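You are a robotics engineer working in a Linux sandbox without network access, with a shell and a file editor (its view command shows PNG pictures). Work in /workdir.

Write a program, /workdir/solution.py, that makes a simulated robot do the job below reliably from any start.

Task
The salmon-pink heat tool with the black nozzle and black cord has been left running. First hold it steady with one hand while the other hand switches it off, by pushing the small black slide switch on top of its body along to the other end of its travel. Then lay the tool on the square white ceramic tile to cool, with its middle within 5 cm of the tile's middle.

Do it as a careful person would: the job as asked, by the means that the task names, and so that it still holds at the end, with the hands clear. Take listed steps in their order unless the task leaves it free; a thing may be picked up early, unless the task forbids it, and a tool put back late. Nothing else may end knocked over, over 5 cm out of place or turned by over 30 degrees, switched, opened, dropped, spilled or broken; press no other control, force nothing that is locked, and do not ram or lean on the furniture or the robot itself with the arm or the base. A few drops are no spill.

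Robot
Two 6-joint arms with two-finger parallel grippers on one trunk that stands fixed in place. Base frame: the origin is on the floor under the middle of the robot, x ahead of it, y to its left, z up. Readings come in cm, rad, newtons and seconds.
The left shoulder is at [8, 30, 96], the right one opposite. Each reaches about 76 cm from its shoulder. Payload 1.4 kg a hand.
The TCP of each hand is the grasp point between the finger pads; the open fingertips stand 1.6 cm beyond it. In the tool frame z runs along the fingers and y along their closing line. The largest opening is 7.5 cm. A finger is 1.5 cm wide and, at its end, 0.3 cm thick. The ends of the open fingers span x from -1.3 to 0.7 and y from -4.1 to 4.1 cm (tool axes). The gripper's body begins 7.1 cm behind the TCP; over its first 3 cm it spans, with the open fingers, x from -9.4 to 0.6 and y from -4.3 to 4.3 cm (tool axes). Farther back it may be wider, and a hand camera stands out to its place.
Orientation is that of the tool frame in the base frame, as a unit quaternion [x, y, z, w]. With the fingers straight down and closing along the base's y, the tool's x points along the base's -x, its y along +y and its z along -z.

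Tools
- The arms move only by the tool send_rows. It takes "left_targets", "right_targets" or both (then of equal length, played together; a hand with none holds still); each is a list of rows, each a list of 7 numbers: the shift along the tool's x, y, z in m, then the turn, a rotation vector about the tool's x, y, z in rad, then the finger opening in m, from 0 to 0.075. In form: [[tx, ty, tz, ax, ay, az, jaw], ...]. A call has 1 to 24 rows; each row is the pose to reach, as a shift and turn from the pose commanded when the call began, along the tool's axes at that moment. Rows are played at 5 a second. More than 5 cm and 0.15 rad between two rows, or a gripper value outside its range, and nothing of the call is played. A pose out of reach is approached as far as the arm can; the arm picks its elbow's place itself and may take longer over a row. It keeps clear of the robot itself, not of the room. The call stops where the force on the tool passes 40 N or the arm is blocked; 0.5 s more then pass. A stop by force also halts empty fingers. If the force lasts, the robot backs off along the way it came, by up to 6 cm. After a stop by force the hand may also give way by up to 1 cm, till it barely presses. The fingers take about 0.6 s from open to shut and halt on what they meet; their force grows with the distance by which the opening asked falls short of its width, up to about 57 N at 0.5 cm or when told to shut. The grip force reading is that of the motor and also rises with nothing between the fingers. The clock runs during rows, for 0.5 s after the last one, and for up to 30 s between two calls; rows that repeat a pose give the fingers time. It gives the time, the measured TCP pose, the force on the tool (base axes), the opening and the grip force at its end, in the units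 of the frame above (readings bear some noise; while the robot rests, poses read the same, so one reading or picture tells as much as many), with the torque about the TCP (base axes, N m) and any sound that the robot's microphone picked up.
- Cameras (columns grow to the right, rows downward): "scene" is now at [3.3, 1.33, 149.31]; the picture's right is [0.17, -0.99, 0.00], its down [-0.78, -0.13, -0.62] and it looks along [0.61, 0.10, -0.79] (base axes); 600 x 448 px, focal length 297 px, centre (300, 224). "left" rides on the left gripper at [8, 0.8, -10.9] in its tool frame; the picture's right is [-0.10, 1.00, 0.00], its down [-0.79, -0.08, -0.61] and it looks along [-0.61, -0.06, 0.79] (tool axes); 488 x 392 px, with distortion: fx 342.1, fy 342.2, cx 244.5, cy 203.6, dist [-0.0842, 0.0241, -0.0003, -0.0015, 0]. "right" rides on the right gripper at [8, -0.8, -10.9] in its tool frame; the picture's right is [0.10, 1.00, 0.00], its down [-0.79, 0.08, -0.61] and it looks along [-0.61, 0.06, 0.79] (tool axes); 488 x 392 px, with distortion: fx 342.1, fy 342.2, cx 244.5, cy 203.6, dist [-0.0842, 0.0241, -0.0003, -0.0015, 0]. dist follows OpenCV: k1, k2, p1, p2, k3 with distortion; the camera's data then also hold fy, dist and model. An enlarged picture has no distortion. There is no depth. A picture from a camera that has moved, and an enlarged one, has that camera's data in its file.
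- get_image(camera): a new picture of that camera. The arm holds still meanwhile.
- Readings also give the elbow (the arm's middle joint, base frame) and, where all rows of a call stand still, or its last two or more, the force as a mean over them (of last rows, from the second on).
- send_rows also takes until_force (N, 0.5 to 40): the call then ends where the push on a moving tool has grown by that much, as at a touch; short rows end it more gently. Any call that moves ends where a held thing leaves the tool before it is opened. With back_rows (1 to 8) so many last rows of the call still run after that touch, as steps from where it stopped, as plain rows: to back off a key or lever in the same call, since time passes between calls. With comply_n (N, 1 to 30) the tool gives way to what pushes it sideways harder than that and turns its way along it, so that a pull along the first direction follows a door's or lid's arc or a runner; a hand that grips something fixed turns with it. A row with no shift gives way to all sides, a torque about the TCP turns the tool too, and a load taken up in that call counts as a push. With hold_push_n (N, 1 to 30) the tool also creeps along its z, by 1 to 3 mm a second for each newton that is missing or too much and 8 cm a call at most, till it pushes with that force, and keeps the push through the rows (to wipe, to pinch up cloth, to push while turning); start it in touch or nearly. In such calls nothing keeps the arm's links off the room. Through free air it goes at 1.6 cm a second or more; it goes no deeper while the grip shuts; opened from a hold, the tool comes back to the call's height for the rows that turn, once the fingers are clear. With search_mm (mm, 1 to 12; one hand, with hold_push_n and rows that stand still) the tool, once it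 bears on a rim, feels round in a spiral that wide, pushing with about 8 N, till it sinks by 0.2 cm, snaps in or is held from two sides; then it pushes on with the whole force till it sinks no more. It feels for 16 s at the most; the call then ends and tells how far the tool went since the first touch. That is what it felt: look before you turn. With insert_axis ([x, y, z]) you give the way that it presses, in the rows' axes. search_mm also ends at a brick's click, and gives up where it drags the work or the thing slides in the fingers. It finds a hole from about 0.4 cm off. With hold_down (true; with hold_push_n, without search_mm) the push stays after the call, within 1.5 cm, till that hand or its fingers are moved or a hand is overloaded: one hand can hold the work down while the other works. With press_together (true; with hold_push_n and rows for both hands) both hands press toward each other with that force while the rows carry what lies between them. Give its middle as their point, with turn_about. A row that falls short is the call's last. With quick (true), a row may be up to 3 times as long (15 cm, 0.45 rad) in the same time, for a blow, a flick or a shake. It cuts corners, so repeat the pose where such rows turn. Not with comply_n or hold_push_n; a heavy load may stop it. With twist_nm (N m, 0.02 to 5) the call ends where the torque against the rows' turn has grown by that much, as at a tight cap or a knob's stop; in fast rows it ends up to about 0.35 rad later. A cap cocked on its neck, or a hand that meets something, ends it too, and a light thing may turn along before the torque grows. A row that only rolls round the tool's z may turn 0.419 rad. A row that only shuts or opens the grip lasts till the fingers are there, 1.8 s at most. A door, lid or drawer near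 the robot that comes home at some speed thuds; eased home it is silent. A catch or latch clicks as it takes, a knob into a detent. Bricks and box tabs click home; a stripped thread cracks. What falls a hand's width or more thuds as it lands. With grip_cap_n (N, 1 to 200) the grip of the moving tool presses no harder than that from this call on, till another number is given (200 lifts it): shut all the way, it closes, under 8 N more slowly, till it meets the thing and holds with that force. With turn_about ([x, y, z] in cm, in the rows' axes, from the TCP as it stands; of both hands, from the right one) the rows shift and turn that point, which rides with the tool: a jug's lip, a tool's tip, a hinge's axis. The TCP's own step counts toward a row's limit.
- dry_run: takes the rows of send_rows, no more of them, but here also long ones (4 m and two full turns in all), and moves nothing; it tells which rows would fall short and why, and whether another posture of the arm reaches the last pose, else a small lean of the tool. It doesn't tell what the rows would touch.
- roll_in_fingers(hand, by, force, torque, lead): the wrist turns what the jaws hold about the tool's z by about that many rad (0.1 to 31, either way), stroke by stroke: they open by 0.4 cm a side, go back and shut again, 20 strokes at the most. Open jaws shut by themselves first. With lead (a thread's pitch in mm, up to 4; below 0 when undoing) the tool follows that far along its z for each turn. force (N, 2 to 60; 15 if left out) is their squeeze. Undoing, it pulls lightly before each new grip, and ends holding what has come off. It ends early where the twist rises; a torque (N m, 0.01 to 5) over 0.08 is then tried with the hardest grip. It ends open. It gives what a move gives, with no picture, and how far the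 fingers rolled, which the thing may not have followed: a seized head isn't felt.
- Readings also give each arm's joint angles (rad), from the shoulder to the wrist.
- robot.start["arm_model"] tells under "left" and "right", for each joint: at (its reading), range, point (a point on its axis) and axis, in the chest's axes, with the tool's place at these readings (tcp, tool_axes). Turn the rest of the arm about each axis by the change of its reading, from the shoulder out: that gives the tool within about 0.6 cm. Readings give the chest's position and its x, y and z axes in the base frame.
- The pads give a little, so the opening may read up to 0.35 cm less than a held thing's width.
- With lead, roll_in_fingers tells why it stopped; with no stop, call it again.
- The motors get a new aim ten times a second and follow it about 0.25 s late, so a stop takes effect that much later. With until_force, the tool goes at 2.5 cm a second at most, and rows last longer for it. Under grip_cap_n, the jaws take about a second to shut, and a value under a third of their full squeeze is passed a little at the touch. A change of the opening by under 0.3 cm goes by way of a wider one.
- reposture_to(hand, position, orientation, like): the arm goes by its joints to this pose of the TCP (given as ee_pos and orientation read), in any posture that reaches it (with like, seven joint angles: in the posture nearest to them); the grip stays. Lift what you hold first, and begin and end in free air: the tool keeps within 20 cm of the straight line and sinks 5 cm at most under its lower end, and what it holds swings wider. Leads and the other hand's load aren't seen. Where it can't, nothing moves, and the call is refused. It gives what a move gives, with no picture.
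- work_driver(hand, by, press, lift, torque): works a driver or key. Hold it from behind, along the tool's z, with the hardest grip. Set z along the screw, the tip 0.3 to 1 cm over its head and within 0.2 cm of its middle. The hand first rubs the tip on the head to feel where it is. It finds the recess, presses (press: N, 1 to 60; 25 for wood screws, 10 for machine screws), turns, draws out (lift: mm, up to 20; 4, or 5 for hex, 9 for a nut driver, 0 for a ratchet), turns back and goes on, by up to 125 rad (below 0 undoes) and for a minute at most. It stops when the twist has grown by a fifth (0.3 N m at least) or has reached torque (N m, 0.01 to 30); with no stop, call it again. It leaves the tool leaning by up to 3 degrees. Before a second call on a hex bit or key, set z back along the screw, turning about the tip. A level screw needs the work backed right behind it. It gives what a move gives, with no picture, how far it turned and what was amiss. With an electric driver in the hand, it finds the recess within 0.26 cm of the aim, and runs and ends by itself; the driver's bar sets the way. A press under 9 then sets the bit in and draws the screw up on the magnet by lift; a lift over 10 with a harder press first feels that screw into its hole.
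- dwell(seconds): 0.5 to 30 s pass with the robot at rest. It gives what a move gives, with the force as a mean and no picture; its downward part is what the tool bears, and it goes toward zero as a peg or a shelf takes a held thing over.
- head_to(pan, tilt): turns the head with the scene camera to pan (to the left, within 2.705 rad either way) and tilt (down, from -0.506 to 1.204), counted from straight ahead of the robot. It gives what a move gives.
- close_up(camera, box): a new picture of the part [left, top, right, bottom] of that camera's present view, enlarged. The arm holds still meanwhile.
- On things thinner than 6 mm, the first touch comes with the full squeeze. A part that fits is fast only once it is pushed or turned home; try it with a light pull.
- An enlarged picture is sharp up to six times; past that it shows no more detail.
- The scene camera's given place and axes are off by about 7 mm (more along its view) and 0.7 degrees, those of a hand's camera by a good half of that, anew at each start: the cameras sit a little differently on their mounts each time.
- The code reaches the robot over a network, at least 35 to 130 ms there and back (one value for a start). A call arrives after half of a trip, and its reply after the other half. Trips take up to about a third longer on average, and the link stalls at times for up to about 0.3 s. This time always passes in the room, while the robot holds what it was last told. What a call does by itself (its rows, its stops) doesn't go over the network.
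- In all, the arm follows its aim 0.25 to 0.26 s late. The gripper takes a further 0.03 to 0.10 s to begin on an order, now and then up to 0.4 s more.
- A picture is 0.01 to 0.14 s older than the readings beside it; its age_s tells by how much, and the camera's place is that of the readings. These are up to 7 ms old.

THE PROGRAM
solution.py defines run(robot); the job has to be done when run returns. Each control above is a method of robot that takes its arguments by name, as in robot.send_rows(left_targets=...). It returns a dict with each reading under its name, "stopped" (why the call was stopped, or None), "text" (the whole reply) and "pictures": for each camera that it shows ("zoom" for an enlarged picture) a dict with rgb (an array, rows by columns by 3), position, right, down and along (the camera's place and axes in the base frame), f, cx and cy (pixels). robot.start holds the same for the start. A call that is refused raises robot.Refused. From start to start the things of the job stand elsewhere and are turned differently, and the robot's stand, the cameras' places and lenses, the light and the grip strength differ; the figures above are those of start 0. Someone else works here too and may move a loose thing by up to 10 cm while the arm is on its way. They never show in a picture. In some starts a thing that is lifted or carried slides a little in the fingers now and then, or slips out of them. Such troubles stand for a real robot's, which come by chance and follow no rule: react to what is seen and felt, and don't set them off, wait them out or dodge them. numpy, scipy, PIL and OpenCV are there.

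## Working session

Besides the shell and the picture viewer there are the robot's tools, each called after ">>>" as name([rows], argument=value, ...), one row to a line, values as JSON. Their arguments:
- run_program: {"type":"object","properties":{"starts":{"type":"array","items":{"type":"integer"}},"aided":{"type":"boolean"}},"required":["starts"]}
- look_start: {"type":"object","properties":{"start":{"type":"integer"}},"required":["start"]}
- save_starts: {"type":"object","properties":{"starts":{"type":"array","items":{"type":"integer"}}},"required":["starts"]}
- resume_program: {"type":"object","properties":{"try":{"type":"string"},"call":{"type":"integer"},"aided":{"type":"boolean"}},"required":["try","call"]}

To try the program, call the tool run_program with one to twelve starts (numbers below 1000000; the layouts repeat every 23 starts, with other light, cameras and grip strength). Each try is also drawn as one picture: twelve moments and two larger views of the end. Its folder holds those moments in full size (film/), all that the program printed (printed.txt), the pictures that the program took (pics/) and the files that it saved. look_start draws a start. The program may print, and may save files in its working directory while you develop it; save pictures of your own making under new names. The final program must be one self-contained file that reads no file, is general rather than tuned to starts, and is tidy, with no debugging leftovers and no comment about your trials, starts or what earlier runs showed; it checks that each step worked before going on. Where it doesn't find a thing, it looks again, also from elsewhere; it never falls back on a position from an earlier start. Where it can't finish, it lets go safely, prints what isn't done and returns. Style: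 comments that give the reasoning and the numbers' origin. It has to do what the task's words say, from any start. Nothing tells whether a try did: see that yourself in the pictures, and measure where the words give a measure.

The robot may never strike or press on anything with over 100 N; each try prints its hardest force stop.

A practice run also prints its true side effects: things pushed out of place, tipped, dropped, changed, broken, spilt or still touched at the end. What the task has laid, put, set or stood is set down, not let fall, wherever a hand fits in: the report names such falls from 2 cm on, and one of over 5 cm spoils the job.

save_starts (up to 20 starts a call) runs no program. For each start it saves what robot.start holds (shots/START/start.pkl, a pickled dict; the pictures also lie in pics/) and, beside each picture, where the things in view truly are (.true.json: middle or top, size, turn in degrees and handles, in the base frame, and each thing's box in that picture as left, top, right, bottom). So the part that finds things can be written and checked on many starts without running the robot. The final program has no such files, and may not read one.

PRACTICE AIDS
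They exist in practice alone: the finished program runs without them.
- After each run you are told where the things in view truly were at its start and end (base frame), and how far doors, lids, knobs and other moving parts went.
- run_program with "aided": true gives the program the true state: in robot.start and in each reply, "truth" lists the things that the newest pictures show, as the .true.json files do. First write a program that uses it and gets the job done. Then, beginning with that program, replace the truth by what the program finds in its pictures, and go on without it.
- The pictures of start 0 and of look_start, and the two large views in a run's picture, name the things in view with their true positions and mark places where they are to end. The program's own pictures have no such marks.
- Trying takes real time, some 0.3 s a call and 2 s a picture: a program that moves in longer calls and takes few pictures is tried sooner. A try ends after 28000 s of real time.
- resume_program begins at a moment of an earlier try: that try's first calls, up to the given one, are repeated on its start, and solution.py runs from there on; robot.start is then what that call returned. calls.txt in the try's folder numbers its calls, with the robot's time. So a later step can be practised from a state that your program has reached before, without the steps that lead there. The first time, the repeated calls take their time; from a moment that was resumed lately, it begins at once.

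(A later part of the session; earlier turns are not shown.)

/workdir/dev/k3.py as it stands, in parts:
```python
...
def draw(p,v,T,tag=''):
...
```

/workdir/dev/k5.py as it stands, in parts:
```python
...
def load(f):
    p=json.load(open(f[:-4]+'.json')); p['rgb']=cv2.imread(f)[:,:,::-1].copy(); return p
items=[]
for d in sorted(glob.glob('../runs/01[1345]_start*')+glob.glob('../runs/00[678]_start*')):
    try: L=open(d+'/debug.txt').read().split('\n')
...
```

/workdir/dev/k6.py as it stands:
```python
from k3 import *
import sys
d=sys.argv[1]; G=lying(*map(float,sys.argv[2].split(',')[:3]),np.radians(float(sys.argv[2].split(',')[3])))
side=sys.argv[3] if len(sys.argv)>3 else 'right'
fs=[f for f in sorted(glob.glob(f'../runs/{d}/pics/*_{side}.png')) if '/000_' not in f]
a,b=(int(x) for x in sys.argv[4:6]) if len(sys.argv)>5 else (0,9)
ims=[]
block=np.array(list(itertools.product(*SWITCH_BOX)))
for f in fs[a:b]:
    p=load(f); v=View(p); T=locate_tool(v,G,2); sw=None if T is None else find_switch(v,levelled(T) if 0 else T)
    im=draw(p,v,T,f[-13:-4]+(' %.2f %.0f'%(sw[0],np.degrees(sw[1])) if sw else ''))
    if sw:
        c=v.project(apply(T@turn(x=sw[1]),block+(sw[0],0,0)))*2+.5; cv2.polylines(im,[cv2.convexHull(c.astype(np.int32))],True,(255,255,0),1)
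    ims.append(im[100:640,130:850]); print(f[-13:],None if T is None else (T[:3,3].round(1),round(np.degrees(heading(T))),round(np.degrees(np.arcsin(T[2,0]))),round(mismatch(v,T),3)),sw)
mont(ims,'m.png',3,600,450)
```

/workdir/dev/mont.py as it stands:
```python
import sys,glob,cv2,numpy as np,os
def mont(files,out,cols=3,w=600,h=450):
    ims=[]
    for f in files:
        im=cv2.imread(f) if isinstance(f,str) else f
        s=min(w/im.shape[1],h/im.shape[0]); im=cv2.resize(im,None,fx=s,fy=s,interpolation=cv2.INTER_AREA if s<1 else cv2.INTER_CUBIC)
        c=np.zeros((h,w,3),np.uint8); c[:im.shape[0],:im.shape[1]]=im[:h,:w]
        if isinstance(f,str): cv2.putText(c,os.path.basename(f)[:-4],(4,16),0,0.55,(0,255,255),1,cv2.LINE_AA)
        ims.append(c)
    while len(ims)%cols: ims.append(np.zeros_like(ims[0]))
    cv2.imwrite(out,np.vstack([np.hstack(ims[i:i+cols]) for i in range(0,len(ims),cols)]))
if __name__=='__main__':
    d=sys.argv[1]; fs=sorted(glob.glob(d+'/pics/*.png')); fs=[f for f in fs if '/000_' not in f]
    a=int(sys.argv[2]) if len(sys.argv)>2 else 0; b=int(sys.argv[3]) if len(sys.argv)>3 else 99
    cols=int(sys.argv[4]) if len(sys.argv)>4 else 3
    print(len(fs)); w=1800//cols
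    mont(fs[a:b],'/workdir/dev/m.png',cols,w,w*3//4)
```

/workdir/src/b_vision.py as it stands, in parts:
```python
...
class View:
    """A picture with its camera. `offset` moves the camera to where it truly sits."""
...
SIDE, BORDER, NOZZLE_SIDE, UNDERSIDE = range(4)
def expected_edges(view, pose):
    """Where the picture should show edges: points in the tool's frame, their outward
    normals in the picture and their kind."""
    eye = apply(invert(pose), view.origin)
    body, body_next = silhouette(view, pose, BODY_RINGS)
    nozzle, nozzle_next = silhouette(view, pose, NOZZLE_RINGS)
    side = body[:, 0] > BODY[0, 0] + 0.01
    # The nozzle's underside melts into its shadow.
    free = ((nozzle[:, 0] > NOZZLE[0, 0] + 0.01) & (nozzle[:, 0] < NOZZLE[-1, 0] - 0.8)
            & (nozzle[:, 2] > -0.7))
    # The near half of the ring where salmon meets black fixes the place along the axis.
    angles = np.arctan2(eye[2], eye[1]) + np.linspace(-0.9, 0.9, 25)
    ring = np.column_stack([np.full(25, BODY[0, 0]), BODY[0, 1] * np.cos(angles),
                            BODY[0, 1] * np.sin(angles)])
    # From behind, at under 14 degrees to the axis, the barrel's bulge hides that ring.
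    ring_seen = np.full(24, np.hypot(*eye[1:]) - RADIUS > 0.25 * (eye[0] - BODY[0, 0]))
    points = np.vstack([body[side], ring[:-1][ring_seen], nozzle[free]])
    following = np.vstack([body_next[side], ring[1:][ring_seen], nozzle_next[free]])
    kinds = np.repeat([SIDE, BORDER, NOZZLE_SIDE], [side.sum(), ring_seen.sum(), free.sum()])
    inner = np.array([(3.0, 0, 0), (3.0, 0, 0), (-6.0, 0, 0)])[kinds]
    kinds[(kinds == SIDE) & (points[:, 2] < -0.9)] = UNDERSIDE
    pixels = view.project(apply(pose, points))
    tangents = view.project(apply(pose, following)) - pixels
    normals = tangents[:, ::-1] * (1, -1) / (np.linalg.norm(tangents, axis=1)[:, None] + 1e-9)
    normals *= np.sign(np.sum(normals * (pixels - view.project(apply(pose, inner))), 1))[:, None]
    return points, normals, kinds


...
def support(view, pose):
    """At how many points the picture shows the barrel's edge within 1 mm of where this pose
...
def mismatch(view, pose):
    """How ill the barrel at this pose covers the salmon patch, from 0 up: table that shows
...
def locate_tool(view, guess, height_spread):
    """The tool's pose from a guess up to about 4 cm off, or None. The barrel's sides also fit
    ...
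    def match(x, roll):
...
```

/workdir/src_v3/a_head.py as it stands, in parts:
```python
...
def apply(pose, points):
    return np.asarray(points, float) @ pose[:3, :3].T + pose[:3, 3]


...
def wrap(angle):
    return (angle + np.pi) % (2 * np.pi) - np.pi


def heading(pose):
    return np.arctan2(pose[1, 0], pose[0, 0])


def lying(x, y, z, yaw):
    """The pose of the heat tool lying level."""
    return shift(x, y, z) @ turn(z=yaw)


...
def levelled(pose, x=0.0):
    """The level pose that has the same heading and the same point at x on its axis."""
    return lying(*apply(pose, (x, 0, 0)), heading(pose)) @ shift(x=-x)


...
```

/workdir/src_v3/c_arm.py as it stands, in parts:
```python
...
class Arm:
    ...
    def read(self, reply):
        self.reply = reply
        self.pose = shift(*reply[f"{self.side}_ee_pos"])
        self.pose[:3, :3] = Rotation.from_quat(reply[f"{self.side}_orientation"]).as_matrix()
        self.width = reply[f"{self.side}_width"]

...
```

View /workdir/runs/016_start29/film.png

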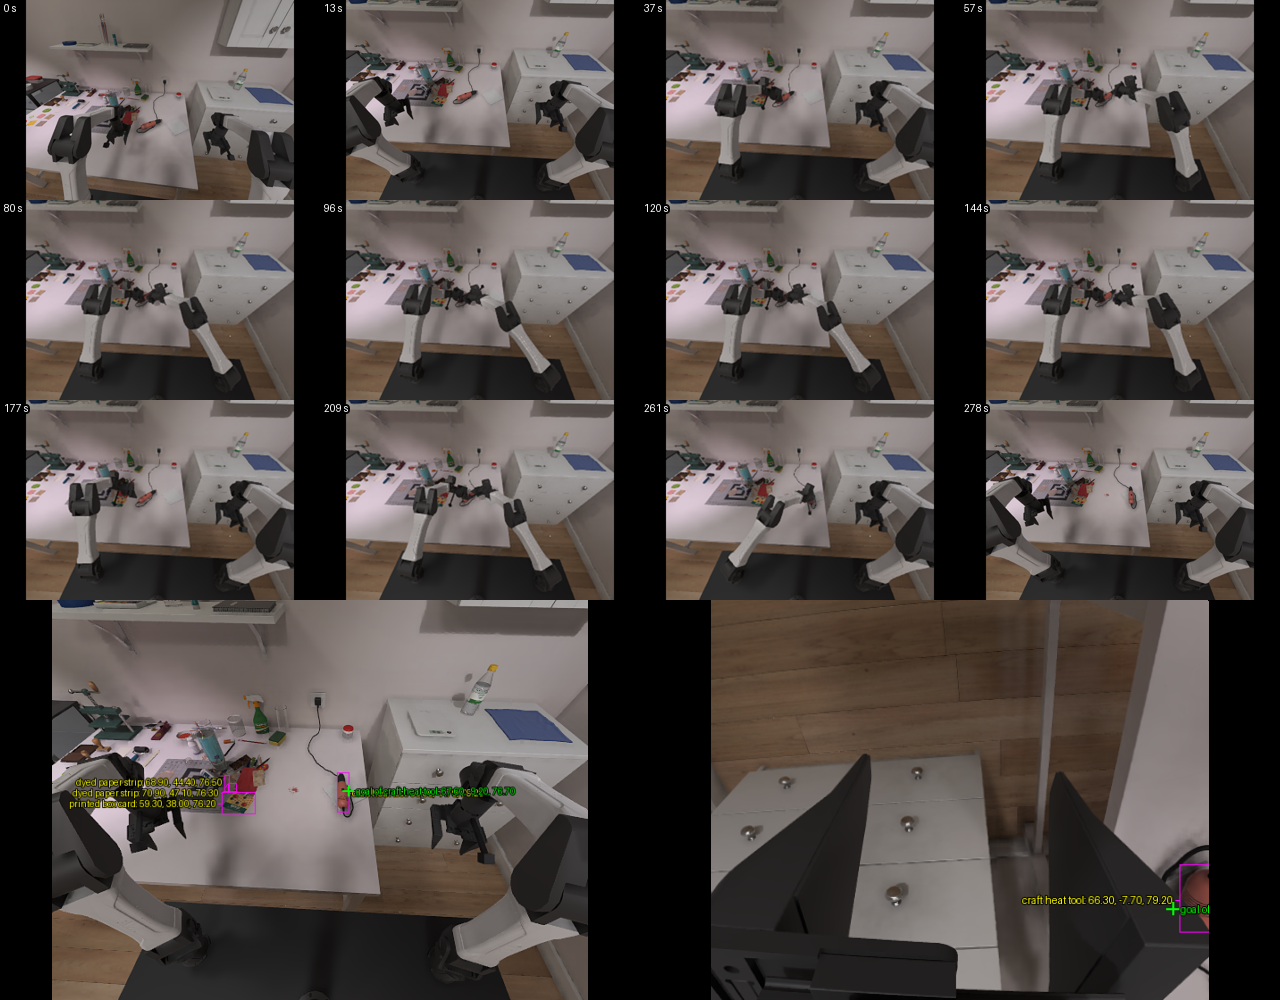

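```bash
cd /workdir/dev; grep " pic .*right" ../runs/016_start29/debug.txt; OMP_NUM_THREADS=1 python3 k6.py 016_start29 64.7,14.2,79.5,135 right 1 10
```

```text
48s pic 30 ['right']  T[64.6, 13.6, 78.7] y136.0 t9 sw0.9
60s pic 36 ['right']  T[64.6, 13.5, 78.7] y136.0 t9 sw0.9
62s pic 38 ['right']  T[64.6, 13.5, 78.7] y136.0 t9 sw0.9
69s pic 44 ['right']  T[64.7, 13.5, 78.7] y136.0 t9 sw0.9
80s pic 54 ['right']  T[64.7, 13.5, 78.7] y136.0 t9 sw-0.0
86s pic 60 ['right']  T[64.7, 13.6, 78.7] y136.0 t9 sw-0.0
110s pic 82 ['right']  T[64.7, 13.6, 78.7] y136.0 t9 sw-0.0
117s pic 88 ['right']  T[64.8, 13.6, 78.7] y137.0 t9 sw-0.0
141s pic 111 ['right']  T[64.8, 13.6, 78.7] y136.0 t9 sw-0.0
205s pic 152 ['right']  T[65.7, 10.2, 78.4] y136.0 t0 sw0.0
207s pic 154 ['right']  T[65.7, 10.1, 78.4] y136.0 t0 sw-0.0
214s pic 160 ['right']  T[65.7, 10.1, 78.4] y136.0 t1 sw-0.0
225s pic 170 ['right']  T[65.7, 10.1, 78.4] y136.0 t1 sw-0.0
233s pic 177 ['right']  T[65.7, 10.1, 78.4] y136.0 t1 sw-0.0
238s pic 181 ['right']  T[65.7, 10.1, 78.4] y136.0 t1 sw-0.0
045_right.png (array([64.8, 13.7, 79.6]), 134, -2, np.float64(0.005)) (1.2400000000000004, 0.1562613056200042)
047_right.png (array([64.7, 13.6, 79.6]), 135, -1, np.float64(0.004)) (1.2000000000000002, 0.14272970058023637)
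054_right.png (array([64.7, 13.4, 79.6]), 136, -1, np.float64(0.017)) (0.16000000000000003, -0.8672799750157301)
067_right.png (array([65. , 13.3, 79.7]), 135, -1, np.float64(0.006)) (1.1600000000000001, -0.14066517582127314)
074_right.png (array([64.9, 13.3, 79.6]), 136, -1, np.float64(0.029)) (0.6400000000000001, -1.0173291241482811)
100_right.png (array([65.1, 13.3, 79.8]), 135, -1, np.float64(0.01)) (0.7200000000000002, -0.26758006790928746)
107_right.png (array([64.8, 13.4, 79.6]), 136, 0, np.float64(0.03)) (0.7200000000000002, -1.1853178203502357)
133_right.png (array([65.1, 13.3, 79.7]), 135, -1, np.float64(0.011)) (0.6400000000000001, -0.23063557921242897)
180_right.png (array([65.4, 10.9, 79.5]), 136, 0, np.float64(0.01)) (1.8800000000000006, 0.019356474359729203)
```

View /workdir/dev/m.png

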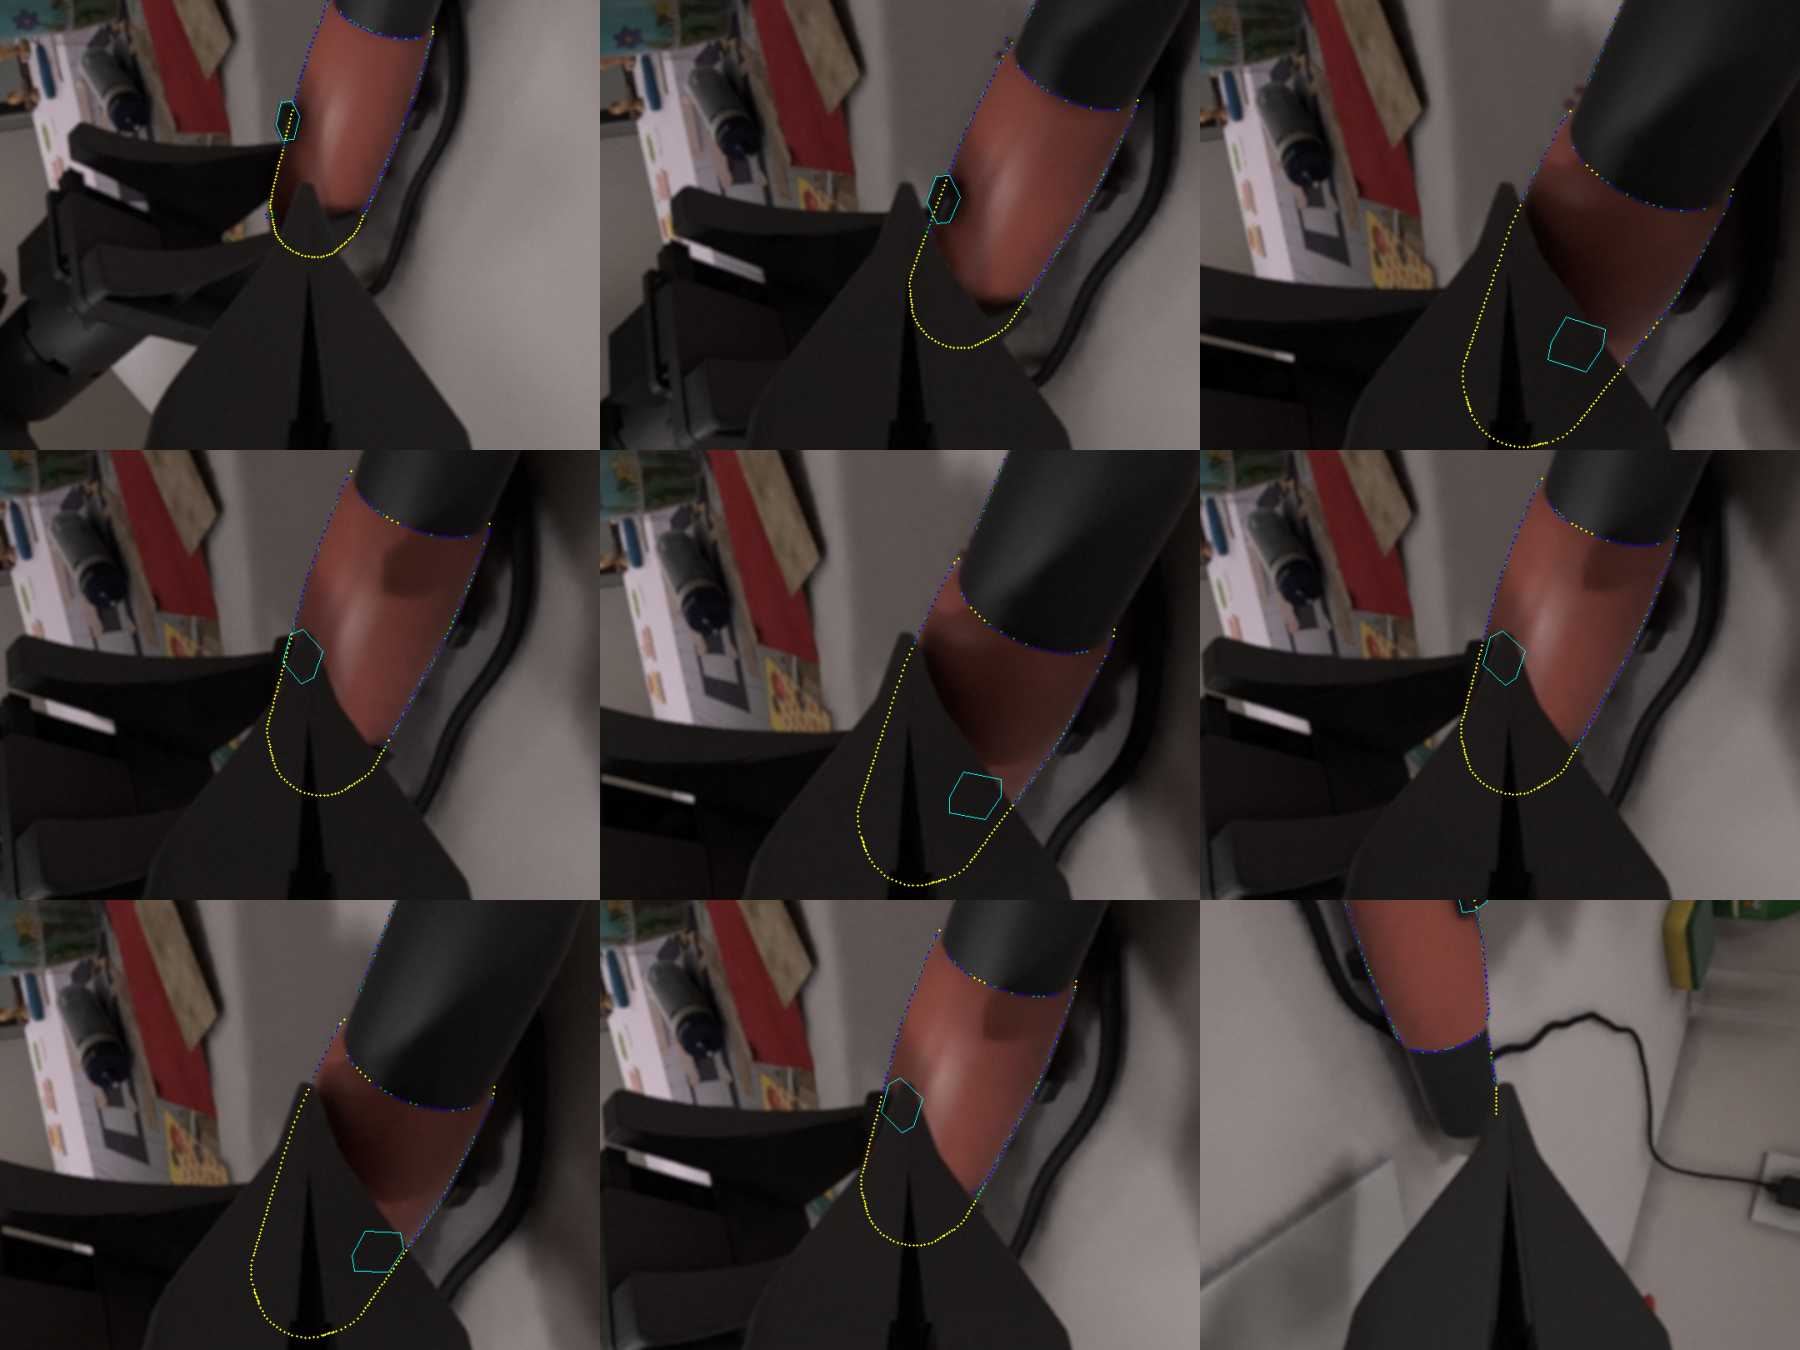

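```bash
cd /workdir/dev; awk '/choose_push/{f=1} /switch_off ok/{f=0} f' ../runs/016_start37/debug.txt | cut -c1-110 | grep -v mount | sed 's/straight left //' ; OMP_NUM_THREADS=1 python3 k6.py 016_start37 46.6,15,78.5,165 left 1 10
```

```text
32s choose_push <b105 l40 s75>
36s pic 25 ['left']  T[46.6, 14.9, 78.4] y165.0 t1 sw0.9
36s locate_tool (45.8,16.1,79.9 y165 t-3) mm0.015
38s at[46.1 19.1 86.9] err[-0.1  0.3 -0.5] 1deg w0.0
38s pic 27 ['left']  T[46.6, 14.9, 78.4] y165.0 t1 sw0.9
38s locate_tool (46.9,14.6,78.2 y166 t-2) mm0.009
38s find_switch (0.88, -1)
40s at[47.9 15.1 83.8] err[-0.2  0.2  0.3] 0deg w0.0
41s at[48.1 14.8 83.5] err[-0.2  0.1  0.3] 0deg w0.0
43s at[48.5 14.7 82.4] err[0.2 0.1 0.7] 1deg w0.0
44s at[48.6 14.7 82. ] err[0.3 0.1 0.8] 1deg w0.0
45s at[48.6 14.7 82. ] err[0.3 0.  1.3] 1deg w0.0
46s at[48.6 14.7 82. ] err[ 0.3 -0.   1.7] 1deg w0.0
46s pic 34 ['left']  T[46.6, 14.9, 78.4] y165.0 t1 sw0.9
46s land_fingertips (46.8,14.3,78.1 y165 t0) tip[-1.41 -0.28  2.36]
47s at[48.6 14.7 82. ] err[0.8 0.  1.7] 2deg w0.0
48s at[48.6 14.6 82. ] err[1.3 0.  1.8] 3deg w0.0
49s at[48.5 14.6 82. ] err[1.7 0.  1.8] 4deg w0.0
50s at[48.4 14.6 82. ] err[2.2 0.  1.8] 5deg w0.0
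51s at[48.4 14.6 82. ] err[ 2.6 -0.   1.8] 6deg w0.0
52s at[48.2 14.6 82. ] err[ 3.  -0.1  1.8] 7deg w0.0
52s at[48.1 14.6 82. ] err[ 3.4 -0.2  1.8] 8deg w0.0
54s at[47.9 14.6 82.1] err[ 3.7 -0.2  1.9] 9deg w0.0
54s at[47.6 14.5 82.1] err[ 3.9 -0.4  1.9] 10deg w0.0
55s at[47.  14.6 82.1] err[ 3.7 -0.5  1.9] 9deg w0.0
56s at[46.4 14.7 82. ] err[ 3.6 -0.6  1.8] 9deg w0.0
57s 46 send_rows None ['heard: click']
57s at[45.7 14.8 81.9] err[ 3.3 -0.8  1.7] 8deg w0.0
58s at[45.6 14.8 82. ] err[ 3.6 -0.9  1.7] 9deg w0.0
60s at[45.8 14.7 82.1] err[ 0.2 -0.1  0.1] 1deg w0.0
61s at[46.3 14.6 84.4] err[-0.1  0.1 -0.6] 1deg w0.0
63s at[47.1 17.1 85.8] err[-0.2 -0.2  0. ] 0deg w0.0
63s pic 51 ['left']  T[46.6, 15.0, 78.4] y165.0 t1 sw-0.0
63s locate_tool (45.5,15.9,79.8 y166 t-3) mm0.016
63s find_switch (1.4, 7)
64s at[46.2 16.9 84.5] err[-0.1  0.1 -0.5] 1deg w0.0
65s at[46.3 16.8 84.8] err[-0.2  0.2 -0.7] 1deg w0.0
67s at[46.5 16.6 84.4] err[0.1 0.1 0.3] 0deg w0.0
68s at[46.6 16.6 84.1] err[0.2 0.1 0.6] 1deg w0.0
69s at[46.7 16.5 83.7] err[0.3 0.1 0.6] 1deg w0.0
70s at[46.6 16.4 83.2] err[0.2 0.2 0.6] 1deg w0.0
71s at[46.5 16.3 82.6] err[0.2 0.1 0.6] 1deg w0.0
72s at[46.6 16.2 82.2] err[0.3 0.1 0.6] 1deg w0.0
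73s at[46.6 16.2 82. ] err[0.3 0.1 0.9] 1deg w0.0
74s at[46.6 16.2 82. ] err[0.3 0.1 1.4] 1deg w0.0
74s pic 62 ['left']  T[46.6, 15.0, 78.4] y165.0 t1 sw-0.0
75s at[46.6 16.3 82.1] err[0.  0.1 0.1] 0deg w0.0
76s at[46.3 16.4 84.2] err[-0.4 -0.1 -0.8] 1deg w0.0
77s at[46.2 16.  84.5] err[-0.1  0.1 -0.6] 1deg w0.0
78s at[46.1 15.7 84.9] err[-0.3  0.1 -0.9] 1deg w0.0
80s at[46.4 15.7 84.4] err[0.  0.2 0.1] 1deg w0.0
81s at[46.4 15.5 84.1] err[0.1 0.  0.3] 1deg w0.0
82s at[46.6 15.5 83.9] err[0.2 0.1 0.7] 1deg w0.0
82s at[46.5 15.4 83.4] err[0.1 0.1 0.6] 1deg w0.0
84s at[46.3 15.3 82.6] err[-0.   0.   0.3] 1deg w0.0
84s at[46.3 15.2 82.3] err[0.  0.  0.5] 1deg w0.0
86s at[46.4 15.2 82.1] err[0.1 0.1 0.8] 1deg w0.0
86s at[46.4 15.2 82.1] err[0.1 0.1 1.3] 1deg w0.0
87s at[46.4 15.2 82. ] err[0.1 0.2 1.7] 1deg w0.0
87s pic 76 ['left']  T[46.7, 15.0, 78.4] y165.0 t1 sw-0.0
87s land_fingertips (46.3,14.3,78.4 y165 t0) tip[ 0.43 -0.02  2.16]
88s at[46.3 15.2 82. ] err[0.6 0.1 1.7] 2deg w0.0
89s at[46.3 15.2 82. ] err[ 1.  -0.1  1.7] 3deg w0.0
90s at[46.3 15.2 82.1] err[ 1.5 -0.2  1.8] 4deg w0.0
91s at[46.2 15.2 82.1] err[ 1.8 -0.4  1.8] 5deg w0.0
92s at[46.1 15.2 82.1] err[ 2.2 -0.5  1.8] 6deg w0.0
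93s at[46.1 15.2 82.1] err[ 2.7 -0.6  1.8] 7deg w0.0
94s at[45.9 15.3 82.1] err[ 3.  -0.7  1.8] 8deg w0.0
95s at[45.8 15.4 82.1] err[ 3.4 -0.8  1.8] 9deg w0.0
96s at[45.8 15.4 82.1] err[ 3.9 -0.9  1.8] 10deg w0.0
97s at[45.8 15.4 82.1] err[ 4.4 -1.   1.8] 11deg w0.0
98s at[45.6 15.6 82.1] err[ 4.6 -0.9  1.8] 12deg w0.0
99s at[45.5 15.6 82.1] err[ 5.1 -1.   1.8] 13deg w0.0
100s at[45.3 15.7 82. ] err[ 5.3 -0.9  1.7] 14deg w0.0
101s at[45.2 15.8 82. ] err[ 5.8 -0.9  1.7] 15deg w0.0
102s at[45.2 15.8 82.1] err[ 6.  -1.   1.7] 15deg w0.0
104s at[45.5 15.8 82.2] err[ 0.3 -0.   0.2] 1deg w0.0
105s at[45.7 15.9 84.3] err[-0.4 -0.  -0.8] 1deg w0.0
107s at[45.5 18.5 86.8] err[-0.3 -0.1 -0.5] 1deg w0.0
107s pic 95 ['left']  T[46.4, 15.3, 78.4] y166.0 t1 sw-0.0
107s locate_tool (46.6,15.3,78.3 y166 t-1) mm0.011
107s find_switch (1.88, -2)
109s at[47.2 20.4 90.6] err[-0.2 -0.1  0.1] 1deg w0.0
/031_left.png (array([46.1, 16.1, 80. ]), 165, -3, np.float64(0.015)) (0.5600000000000002, 0.10341222269443304)
/033_left.png (array([47.3, 14.6, 78.4]), 164, 0, np.float64(0.009)) (1.0400000000000003, -0.008339825049373667)
/042_left.png (array([47.2, 14.3, 78.2]), 165, -1, np.float64(0.006)) (1.0800000000000003, -0.03928468343596235)
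/062_left.png (array([45.9, 15.9, 79.8]), 166, -3, np.float64(0.016)) (1.3200000000000003, 0.12110321509701706)
/075_left.png (array([47. , 14.5, 78.3]), 165, 0, np.float64(0.006)) (2.0400000000000005, 0.010890409744133148)
/091_left.png (array([48.5, 13.5, 77.1]), 165, 0, np.float64(0.003)) (2.2400000000000007, -0.18776872754165597)
/113_left.png (array([47.4, 15. , 78. ]), 166, 0, np.float64(0.01)) (2.0800000000000005, -0.05808500366036248)
/159_left.png (array([49.6, 15.5, 78.4]), 153, -2, np.float64(0.008)) (1.8400000000000003, 0.047358532565255435)
/162_left.png (array([49.3, 15.3, 78.3]), 153, -2, np.float64(0.009)) (1.8400000000000003, 0.012311796672671974)
```

View /workdir/dev/m.png

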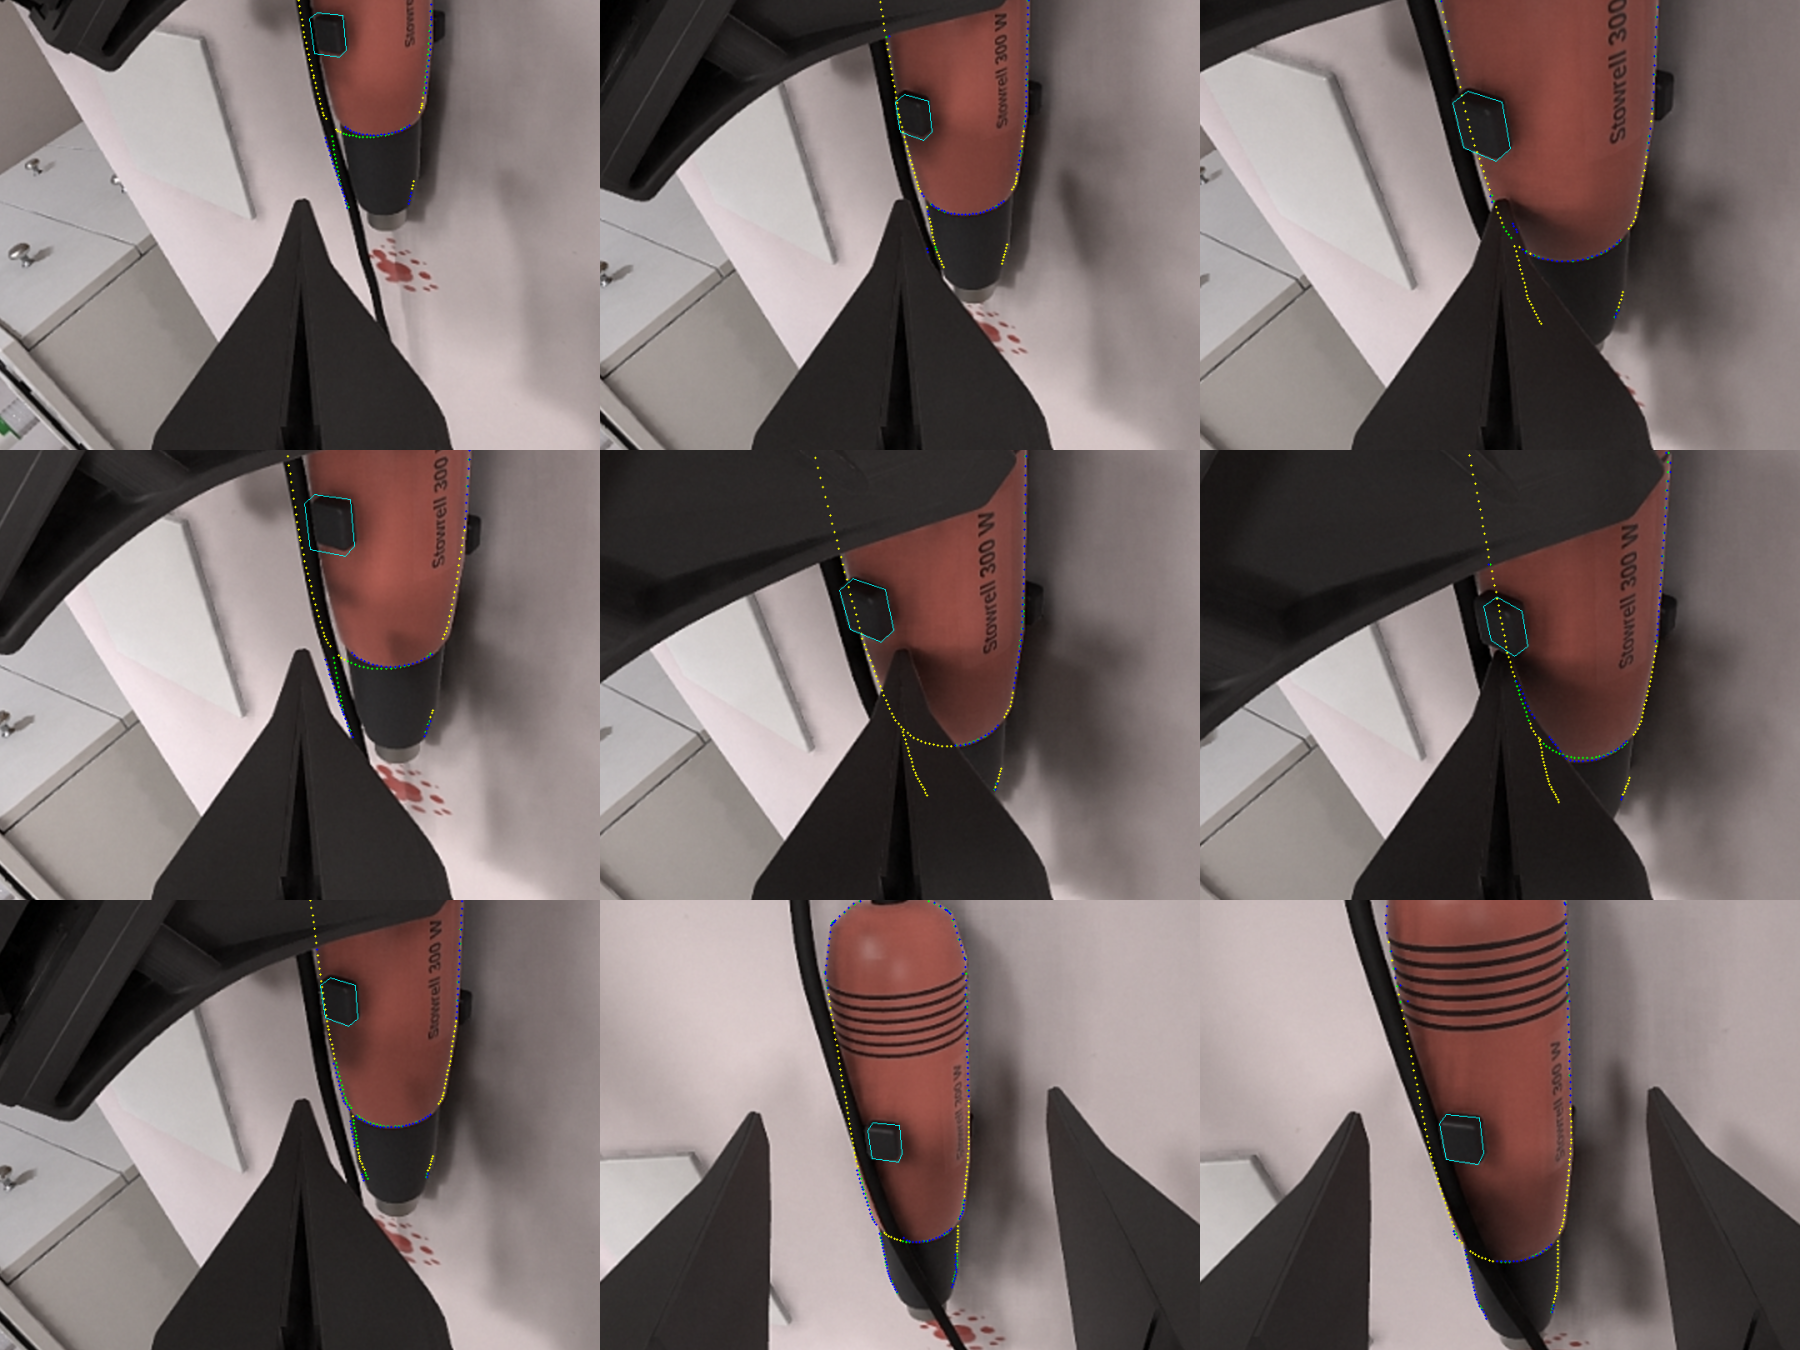

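```bash
cd /workdir; sed -i "s/01\[1345\]_start/01[1345678]_start/" dev/k5.py; cat >> dev/k5.py <<'E'
E
rm -rf /tmp/va; cp -r src /tmp/va; python3 - <<'E'
p='/tmp/va/b_vision.py'; s=open(p).read()
s=s.replace("kinds[(kinds == SIDE) & (points[:, 2] < -0.9)] = UNDERSIDE","kinds[(kinds == SIDE) & ((points[:, 2] < -0.9) | (np.abs(points[:, 0] - 0.5) < 4))] = UNDERSIDE")
open(p,'w').write(s)
E
cd dev; cat > k10.py <<'E'
import pickle,sys,glob,re,numpy as np
for fn in sys.argv[1:]:
    R=pickle.load(open(fn,'rb')); used={}
    for d in {r[0].split('/pics')[0] for r in R}:
        L=open(d+'/debug.txt').read().split('\n'); fs=[f for f in sorted(glob.glob(d+'/pics/*.png')) if '/000_' not in f]
        idx=[i for i,l in enumerate(L) if re.match(r'\d+s pic ',l)]
        for f,i in zip(fs,idx): used[f]='find_switch' in L[i+2]
    print(fn)
    for f,c,yaw,sw,T,mm,s in R:
        if T is None: print('  None',f[8:]); continue
        if used[f] and sw is not None and (s is None or abs(s[0]-(1.9-sw))>0.33 or abs(s[1])>0.3): print('  ',f[8:],sw,s and np.round(s,2))
    # consistency of consecutive hand pictures of one arm while the tool lies still
    D=[(np.linalg.norm(a[4][:3,3]-b[4][:3,3]),b[0][8:]) for a,b in zip(R,R[1:]) if a[4] is not None and b[4] is not None and 'zoom' not in a[0] and a[0][-8:]==b[0][-8:] and a[0][:20]==b[0][:20] and np.linalg.norm(np.subtract(a[1],b[1]))<0.3]
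    print('  steps',len(D),np.percentile([d[0] for d in D],[50,75,90,95,100]).round(2),[(round(d[0],1),d[1]) for d in sorted(D)[-8:]])
E
OMP_NUM_THREADS=1 python3 k5.py ../src r_new.pkl | head -4;  OMP_NUM_THREADS=1 python3 k5.py /tmp/va r_a.pkl | head -4; python3 k10.py r_new.pkl r_a.pkl
```

```text
380 117 s
zoom 97 None 0 mm [0.013 0.021 0.041] yaw [0.6 1.3 2.4] dz [-0.6 -0.2  0.2] on [0.88 0.92 1.04 1.12 1.16] off [1.76 1.8  1.96 2.04 2.08] noswitch 0
left 128 None 0 mm [0.015 0.026 0.033] yaw [1.4 2.9 5.1] dz [-0.4 -0.1  1.6] on [0.24 0.56 1.   1.36 2.4 ] off [0.76 1.15 1.86 2.31 2.36] noswitch 1
right 155 None 1 mm [0.01  0.022 0.086] yaw [1.3 2.3 4.5] dz [-1.   0.6  1.8] on [0.16 0.56 1.04 1.2  2.6 ] off [0.4  0.86 1.96 2.19 2.4 ] noswitch 1
380 111 s
zoom 97 None 0 mm [0.013 0.021 0.041] yaw [0.6 1.3 2.4] dz [-0.6 -0.2  0.2] on [0.88 0.92 1.04 1.12 1.16] off [1.76 1.8  1.96 2.04 2.12] noswitch 0
left 128 None 0 mm [0.014 0.026 0.033] yaw [1.4 2.8 3.9] dz [-0.4 -0.1  1.5] on [0.24 0.58 1.   1.28 1.6 ] off [1.64 1.67 1.84 2.43 2.48] noswitch 1
right 155 None 1 mm [0.01  0.022 0.086] yaw [1.3 2.3 5.9] dz [-1.1  0.6  1.7] on [0.16 0.56 1.04 1.23 2.6 ] off [0.2  0.83 1.96 2.15 2.36] noswitch 0
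r_new.pkl
   008_start6/pics/058_right.png 0.0 [2.24 0.04]
  None 015_start14/pics/053_right.png
   016_start29/pics/067_right.png -0.0 [ 1.16 -0.14]
   016_start29/pics/100_right.png -0.0 [ 0.76 -0.23]
   016_start29/pics/133_right.png -0.0 [ 0.72 -0.23]
   016_start37/pics/062_left.png -0.0 [1.36 0.1 ]
  steps 164 [0.26 0.36 0.63 1.5  5.58] [(np.float64(1.5), '016_start29/pics/200_right.png'), (np.float64(2.3), '016_start37/pics/075_left.png'), (np.float64(2.5), '016_start37/pics/062_left.png'), (np.float64(2.5), '016_start37/pics/033_left.png'), (np.float64(2.6), '016_start37/pics/091_left.png'), (np.float64(2.8), '015_start6/pics/072_right.png'), (np.float64(4.5), '015_start6/pics/082_right.png'), (np.float64(5.6), '015_start6/pics/096_right.png')]
r_a.pkl
   008_start6/pics/058_right.png 0.0 [2.24 0.04]
  None 015_start14/pics/068_right.png
   016_start29/pics/067_right.png -0.0 [ 1.12 -0.12]
   016_start29/pics/100_right.png -0.0 [ 0.76 -0.23]
   016_start29/pics/133_right.png -0.0 [ 0.72 -0.23]
  steps 164 [0.25 0.35 0.58 1.48 5.64] [(np.float64(2.4), '016_start29/pics/208_right.png'), (np.float64(2.9), '016_start37/pics/091_left.png'), (np.float64(3.4), '015_start11/pics/104_right.png'), (np.float64(3.5), '016_start29/pics/212_right.png'), (np.float64(4.0), '015_start11/pics/080_right.png'), (np.float64(5.4), '015_start14/pics/053_right.png'), (np.float64(5.6), '015_start6/pics/096_right.png'), (np.float64(5.6), '015_start6/pics/082_right.png')]
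```

```bash
cd /workdir/dev; cat > k11.py <<'E'
from k3 import *
import pickle
A={r[0]:r for r in pickle.load(open('r_new.pkl','rb'))}; B={r[0]:r for r in pickle.load(open('r_a.pkl','rb'))}
ims=[]
for f in sys.argv[1:]:
    f='../runs/'+f+'.png'; p=load(f); v=View(p)
    print(f,A[f][1],[None if X[f][4] is None else X[f][4][:3,3].round(1) for X in(A,B)])
    ims.append([draw(p,v,X[f][4],f[8:-4].replace('/pics',''))[0:700,100:900] for X in(A,B)])
mont([x[k] for k in(0,1) for x in ims],'m.png',len(ims),360,315)
E
python3 k11.py 015_start6/pics/072_right 015_start6/pics/082_right 015_start11/pics/080_right 016_start29/pics/208_right 016_start37/pics/091_left
```

```text
../runs/015_start6/pics/072_right.png [64.7, 14.8, 78.5] [array([66.2, 14.3, 78.1]), array([64.3, 15.2, 79.9])]
../runs/015_start6/pics/082_right.png [64.8, 14.8, 78.5] [array([67.4, 10.5, 80.2]), array([67.4, 10.5, 80.2])]
../runs/015_start11/pics/080_right.png [62.5, 10.3, 78.5] [array([62.7, 10.9, 79.1]), array([65.3, 10. , 76.9])]
../runs/016_start29/pics/208_right.png [65.7, 10.1, 78.4] [array([65.9,  9.7, 79.7]), array([68.1, 10. , 77.2])]
../runs/016_start37/pics/091_left.png [46.7, 15.0, 78.4] [array([48.9, 13.3, 76.9]), array([49.1, 13.2, 76.8])]
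```

View /workdir/dev/m.png

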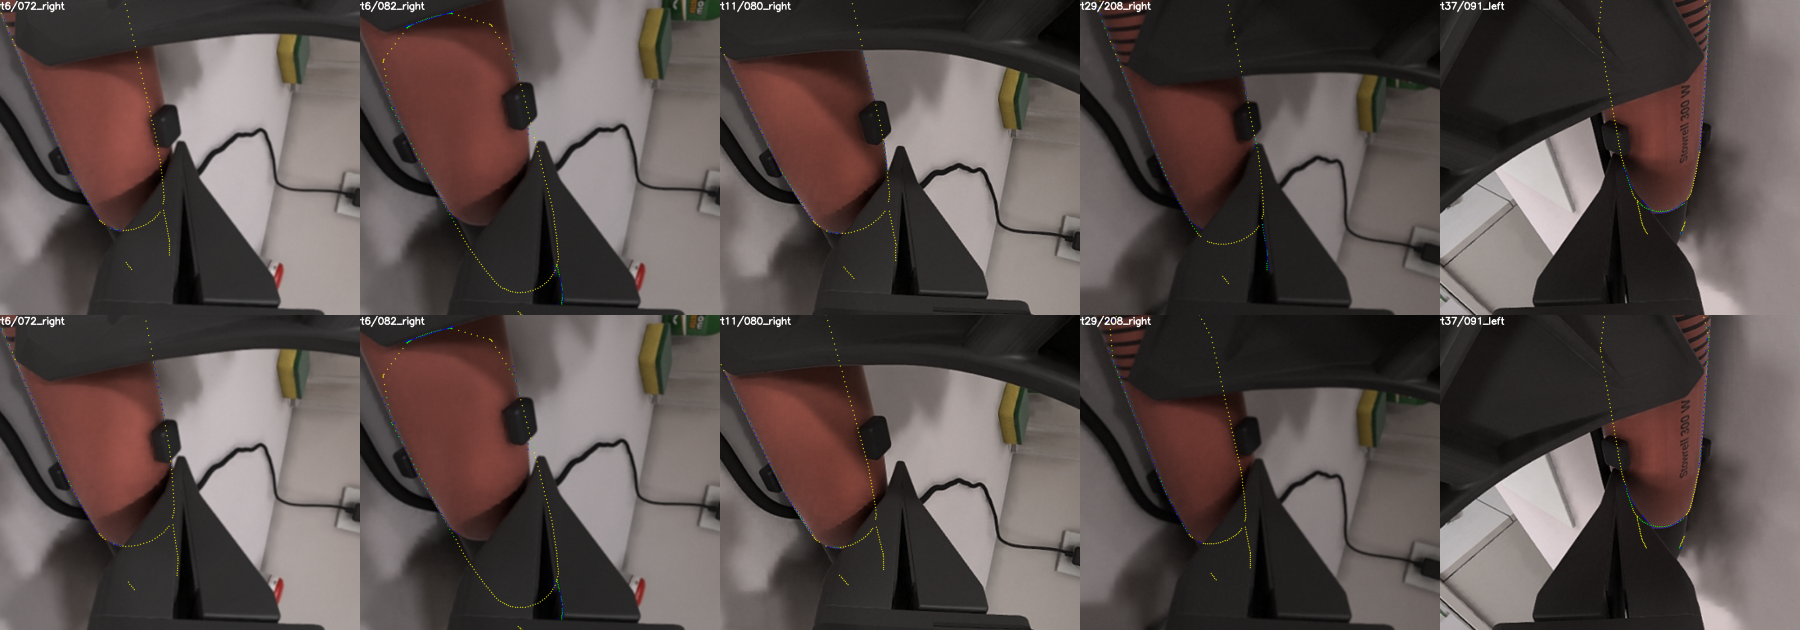

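```bash
cd /workdir/dev; cat > k12.py <<'E'
import sys,glob,json,re,pickle
SRC=sys.argv[1]
exec(''.join(open(SRC+'/'+f).read() for f in('a_head.py','b_vision.py')))
def load(f):
    p=json.load(open(f[:-4]+'.json')); p['rgb']=cv2.imread(f)[:,:,::-1].copy(); return p
out=[]
for d in sorted(glob.glob('../runs/01[3-9]_start*')):
    L=open(d+'/debug.txt').read().split('\n'); fs=[f for f in sorted(glob.glob(d+'/pics/*.png')) if '/000_' not in f]
    idx=[i for i,l in enumerate(L) if re.match(r'\d+s pic ',l)]; near=None
    for f,i in zip(fs,idx):
        if 'zoom' in f or 'scene' in f: near=None; continue
        if 'find_switch' in L[i+2] and 'locate_tool (' in L[i+1]:
            m=re.search(r'\((.*),(.*),(.*) y(.*) t',L[i+1]); v=View(load(f))
            near=locate_tool(v,lying(*map(float,m.groups()[:3]),np.radians(float(m[4]))),2); near=None if near is None else levelled(near); continue
        if near is None or 'locate_tool' in L[i+1] or 'mount' in L[i+1]: continue
        v=View(load(f)); T=eval(sys.argv[2])
        if T is None: print(f[8:],'None'); continue
        ray=apply(near,(0,0,2.4))-v.origin; ray/=np.linalg.norm(ray); e=apply(T,(0,0,2.4))-apply(near,(0,0,2.4)); 
        lat=e-ray*(e@ray)
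        out.append((e@ray,np.linalg.norm(lat),np.degrees(wrap(heading(T)-heading(near))),mismatch(v,T),support(v,T)[0]))
        if abs(out[-1][0])>0.8 or out[-1][1]>0.8: print(f[8:],np.round(out[-1],2))
print(len(out),np.percentile(out,[0,10,50,90,100],axis=0).T.round(2))
E
export OMP_NUM_THREADS=1; python3 k12.py ../src "fit_tool(v,near,2,reach=1.5)" > /tmp/a.txt & python3 k12.py /tmp/va "fit_tool(v,near,2,reach=1.5)" > /tmp/b.txt; wait; cat /tmp/a.txt /tmp/b.txt
```

```text
014_start8/pics/063_right.png [-9.0e-02  8.2e-01  8.4e-01  1.0e-02  9.7e+01]
015_start11/pics/080_right.png None
015_start14/pics/053_right.png None
015_start14/pics/068_right.png None
015_start6/pics/072_right.png [ 3.00e-01  1.51e+00 -2.60e-01  1.00e-02  4.30e+01]
015_start6/pics/082_right.png [-2.13  0.72 -1.89  0.07 35.  ]
015_start6/pics/096_right.png [-2.04  0.82 -2.32  0.13 39.  ]
016_start29/pics/189_right.png [-1.26e+00  5.90e-01 -3.70e-01  2.00e-02  3.90e+01]
016_start29/pics/200_right.png [-1.26e+00  8.30e-01 -4.50e-01  1.00e-02  4.20e+01]
016_start29/pics/208_right.png [ 0.18  1.04 -1.08  0.   49.  ]
016_start45/pics/052_right.png [-2.    0.48  0.31  0.05 37.  ]
016_start45/pics/068_right.png [-2.87  0.69 -0.98  0.04 37.  ]
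016_start45/pics/095_right.png [-8.6e-01  3.2e-01  4.5e-01  3.0e-02  3.4e+01]
36 [[-2.87e+00 -1.63e+00 -8.00e-02  2.00e-01  5.80e-01]
 [ 8.00e-02  1.20e-01  3.60e-01  8.20e-01  1.51e+00]
 [-2.32e+00 -1.24e+00  3.00e-02  8.30e-01  4.10e+00]
 [ 0.00e+00  0.00e+00  1.00e-02  4.00e-02  1.30e-01]
 [ 2.60e+01  3.60e+01  5.25e+01  8.80e+01  1.11e+02]]
014_start8/pics/063_right.png [-7.0e-02  8.3e-01  8.6e-01  1.0e-02  9.9e+01]
015_start11/pics/080_right.png None
015_start14/pics/053_right.png None
015_start14/pics/068_right.png None
015_start6/pics/072_right.png [ 2.90e-01  1.48e+00 -5.20e-01  1.00e-02  4.40e+01]
015_start6/pics/082_right.png [-2.09  0.71 -1.8   0.07 35.  ]
015_start6/pics/096_right.png [-2.03  0.82 -2.31  0.13 39.  ]
016_start29/pics/189_right.png [-1.32e+00  6.00e-01 -2.70e-01  2.00e-02  3.80e+01]
016_start29/pics/200_right.png [-1.21e+00  8.60e-01 -4.00e-01  1.00e-02  4.10e+01]
016_start29/pics/208_right.png [ 0.17  1.03 -1.08  0.   49.  ]
016_start37/pics/091_left.png [ 2.02  0.11 -0.83  0.   59.  ]
016_start45/pics/052_right.png [-1.94  0.46  0.53  0.04 36.  ]
016_start45/pics/068_right.png [-2.92  0.72 -1.19  0.04 35.  ]
36 [[-2.92e+00 -1.63e+00 -7.00e-02  1.90e-01  2.02e+00]
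 [ 8.00e-02  1.10e-01  3.70e-01  8.30e-01  1.48e+00]
 [-2.31e+00 -1.28e+00 -9.00e-02  1.06e+00  4.09e+00]
 [ 0.00e+00  0.00e+00  1.00e-02  4.00e-02  1.30e-01]
 [ 2.60e+01  3.55e+01  5.60e+01  8.95e+01  1.19e+02]]
```

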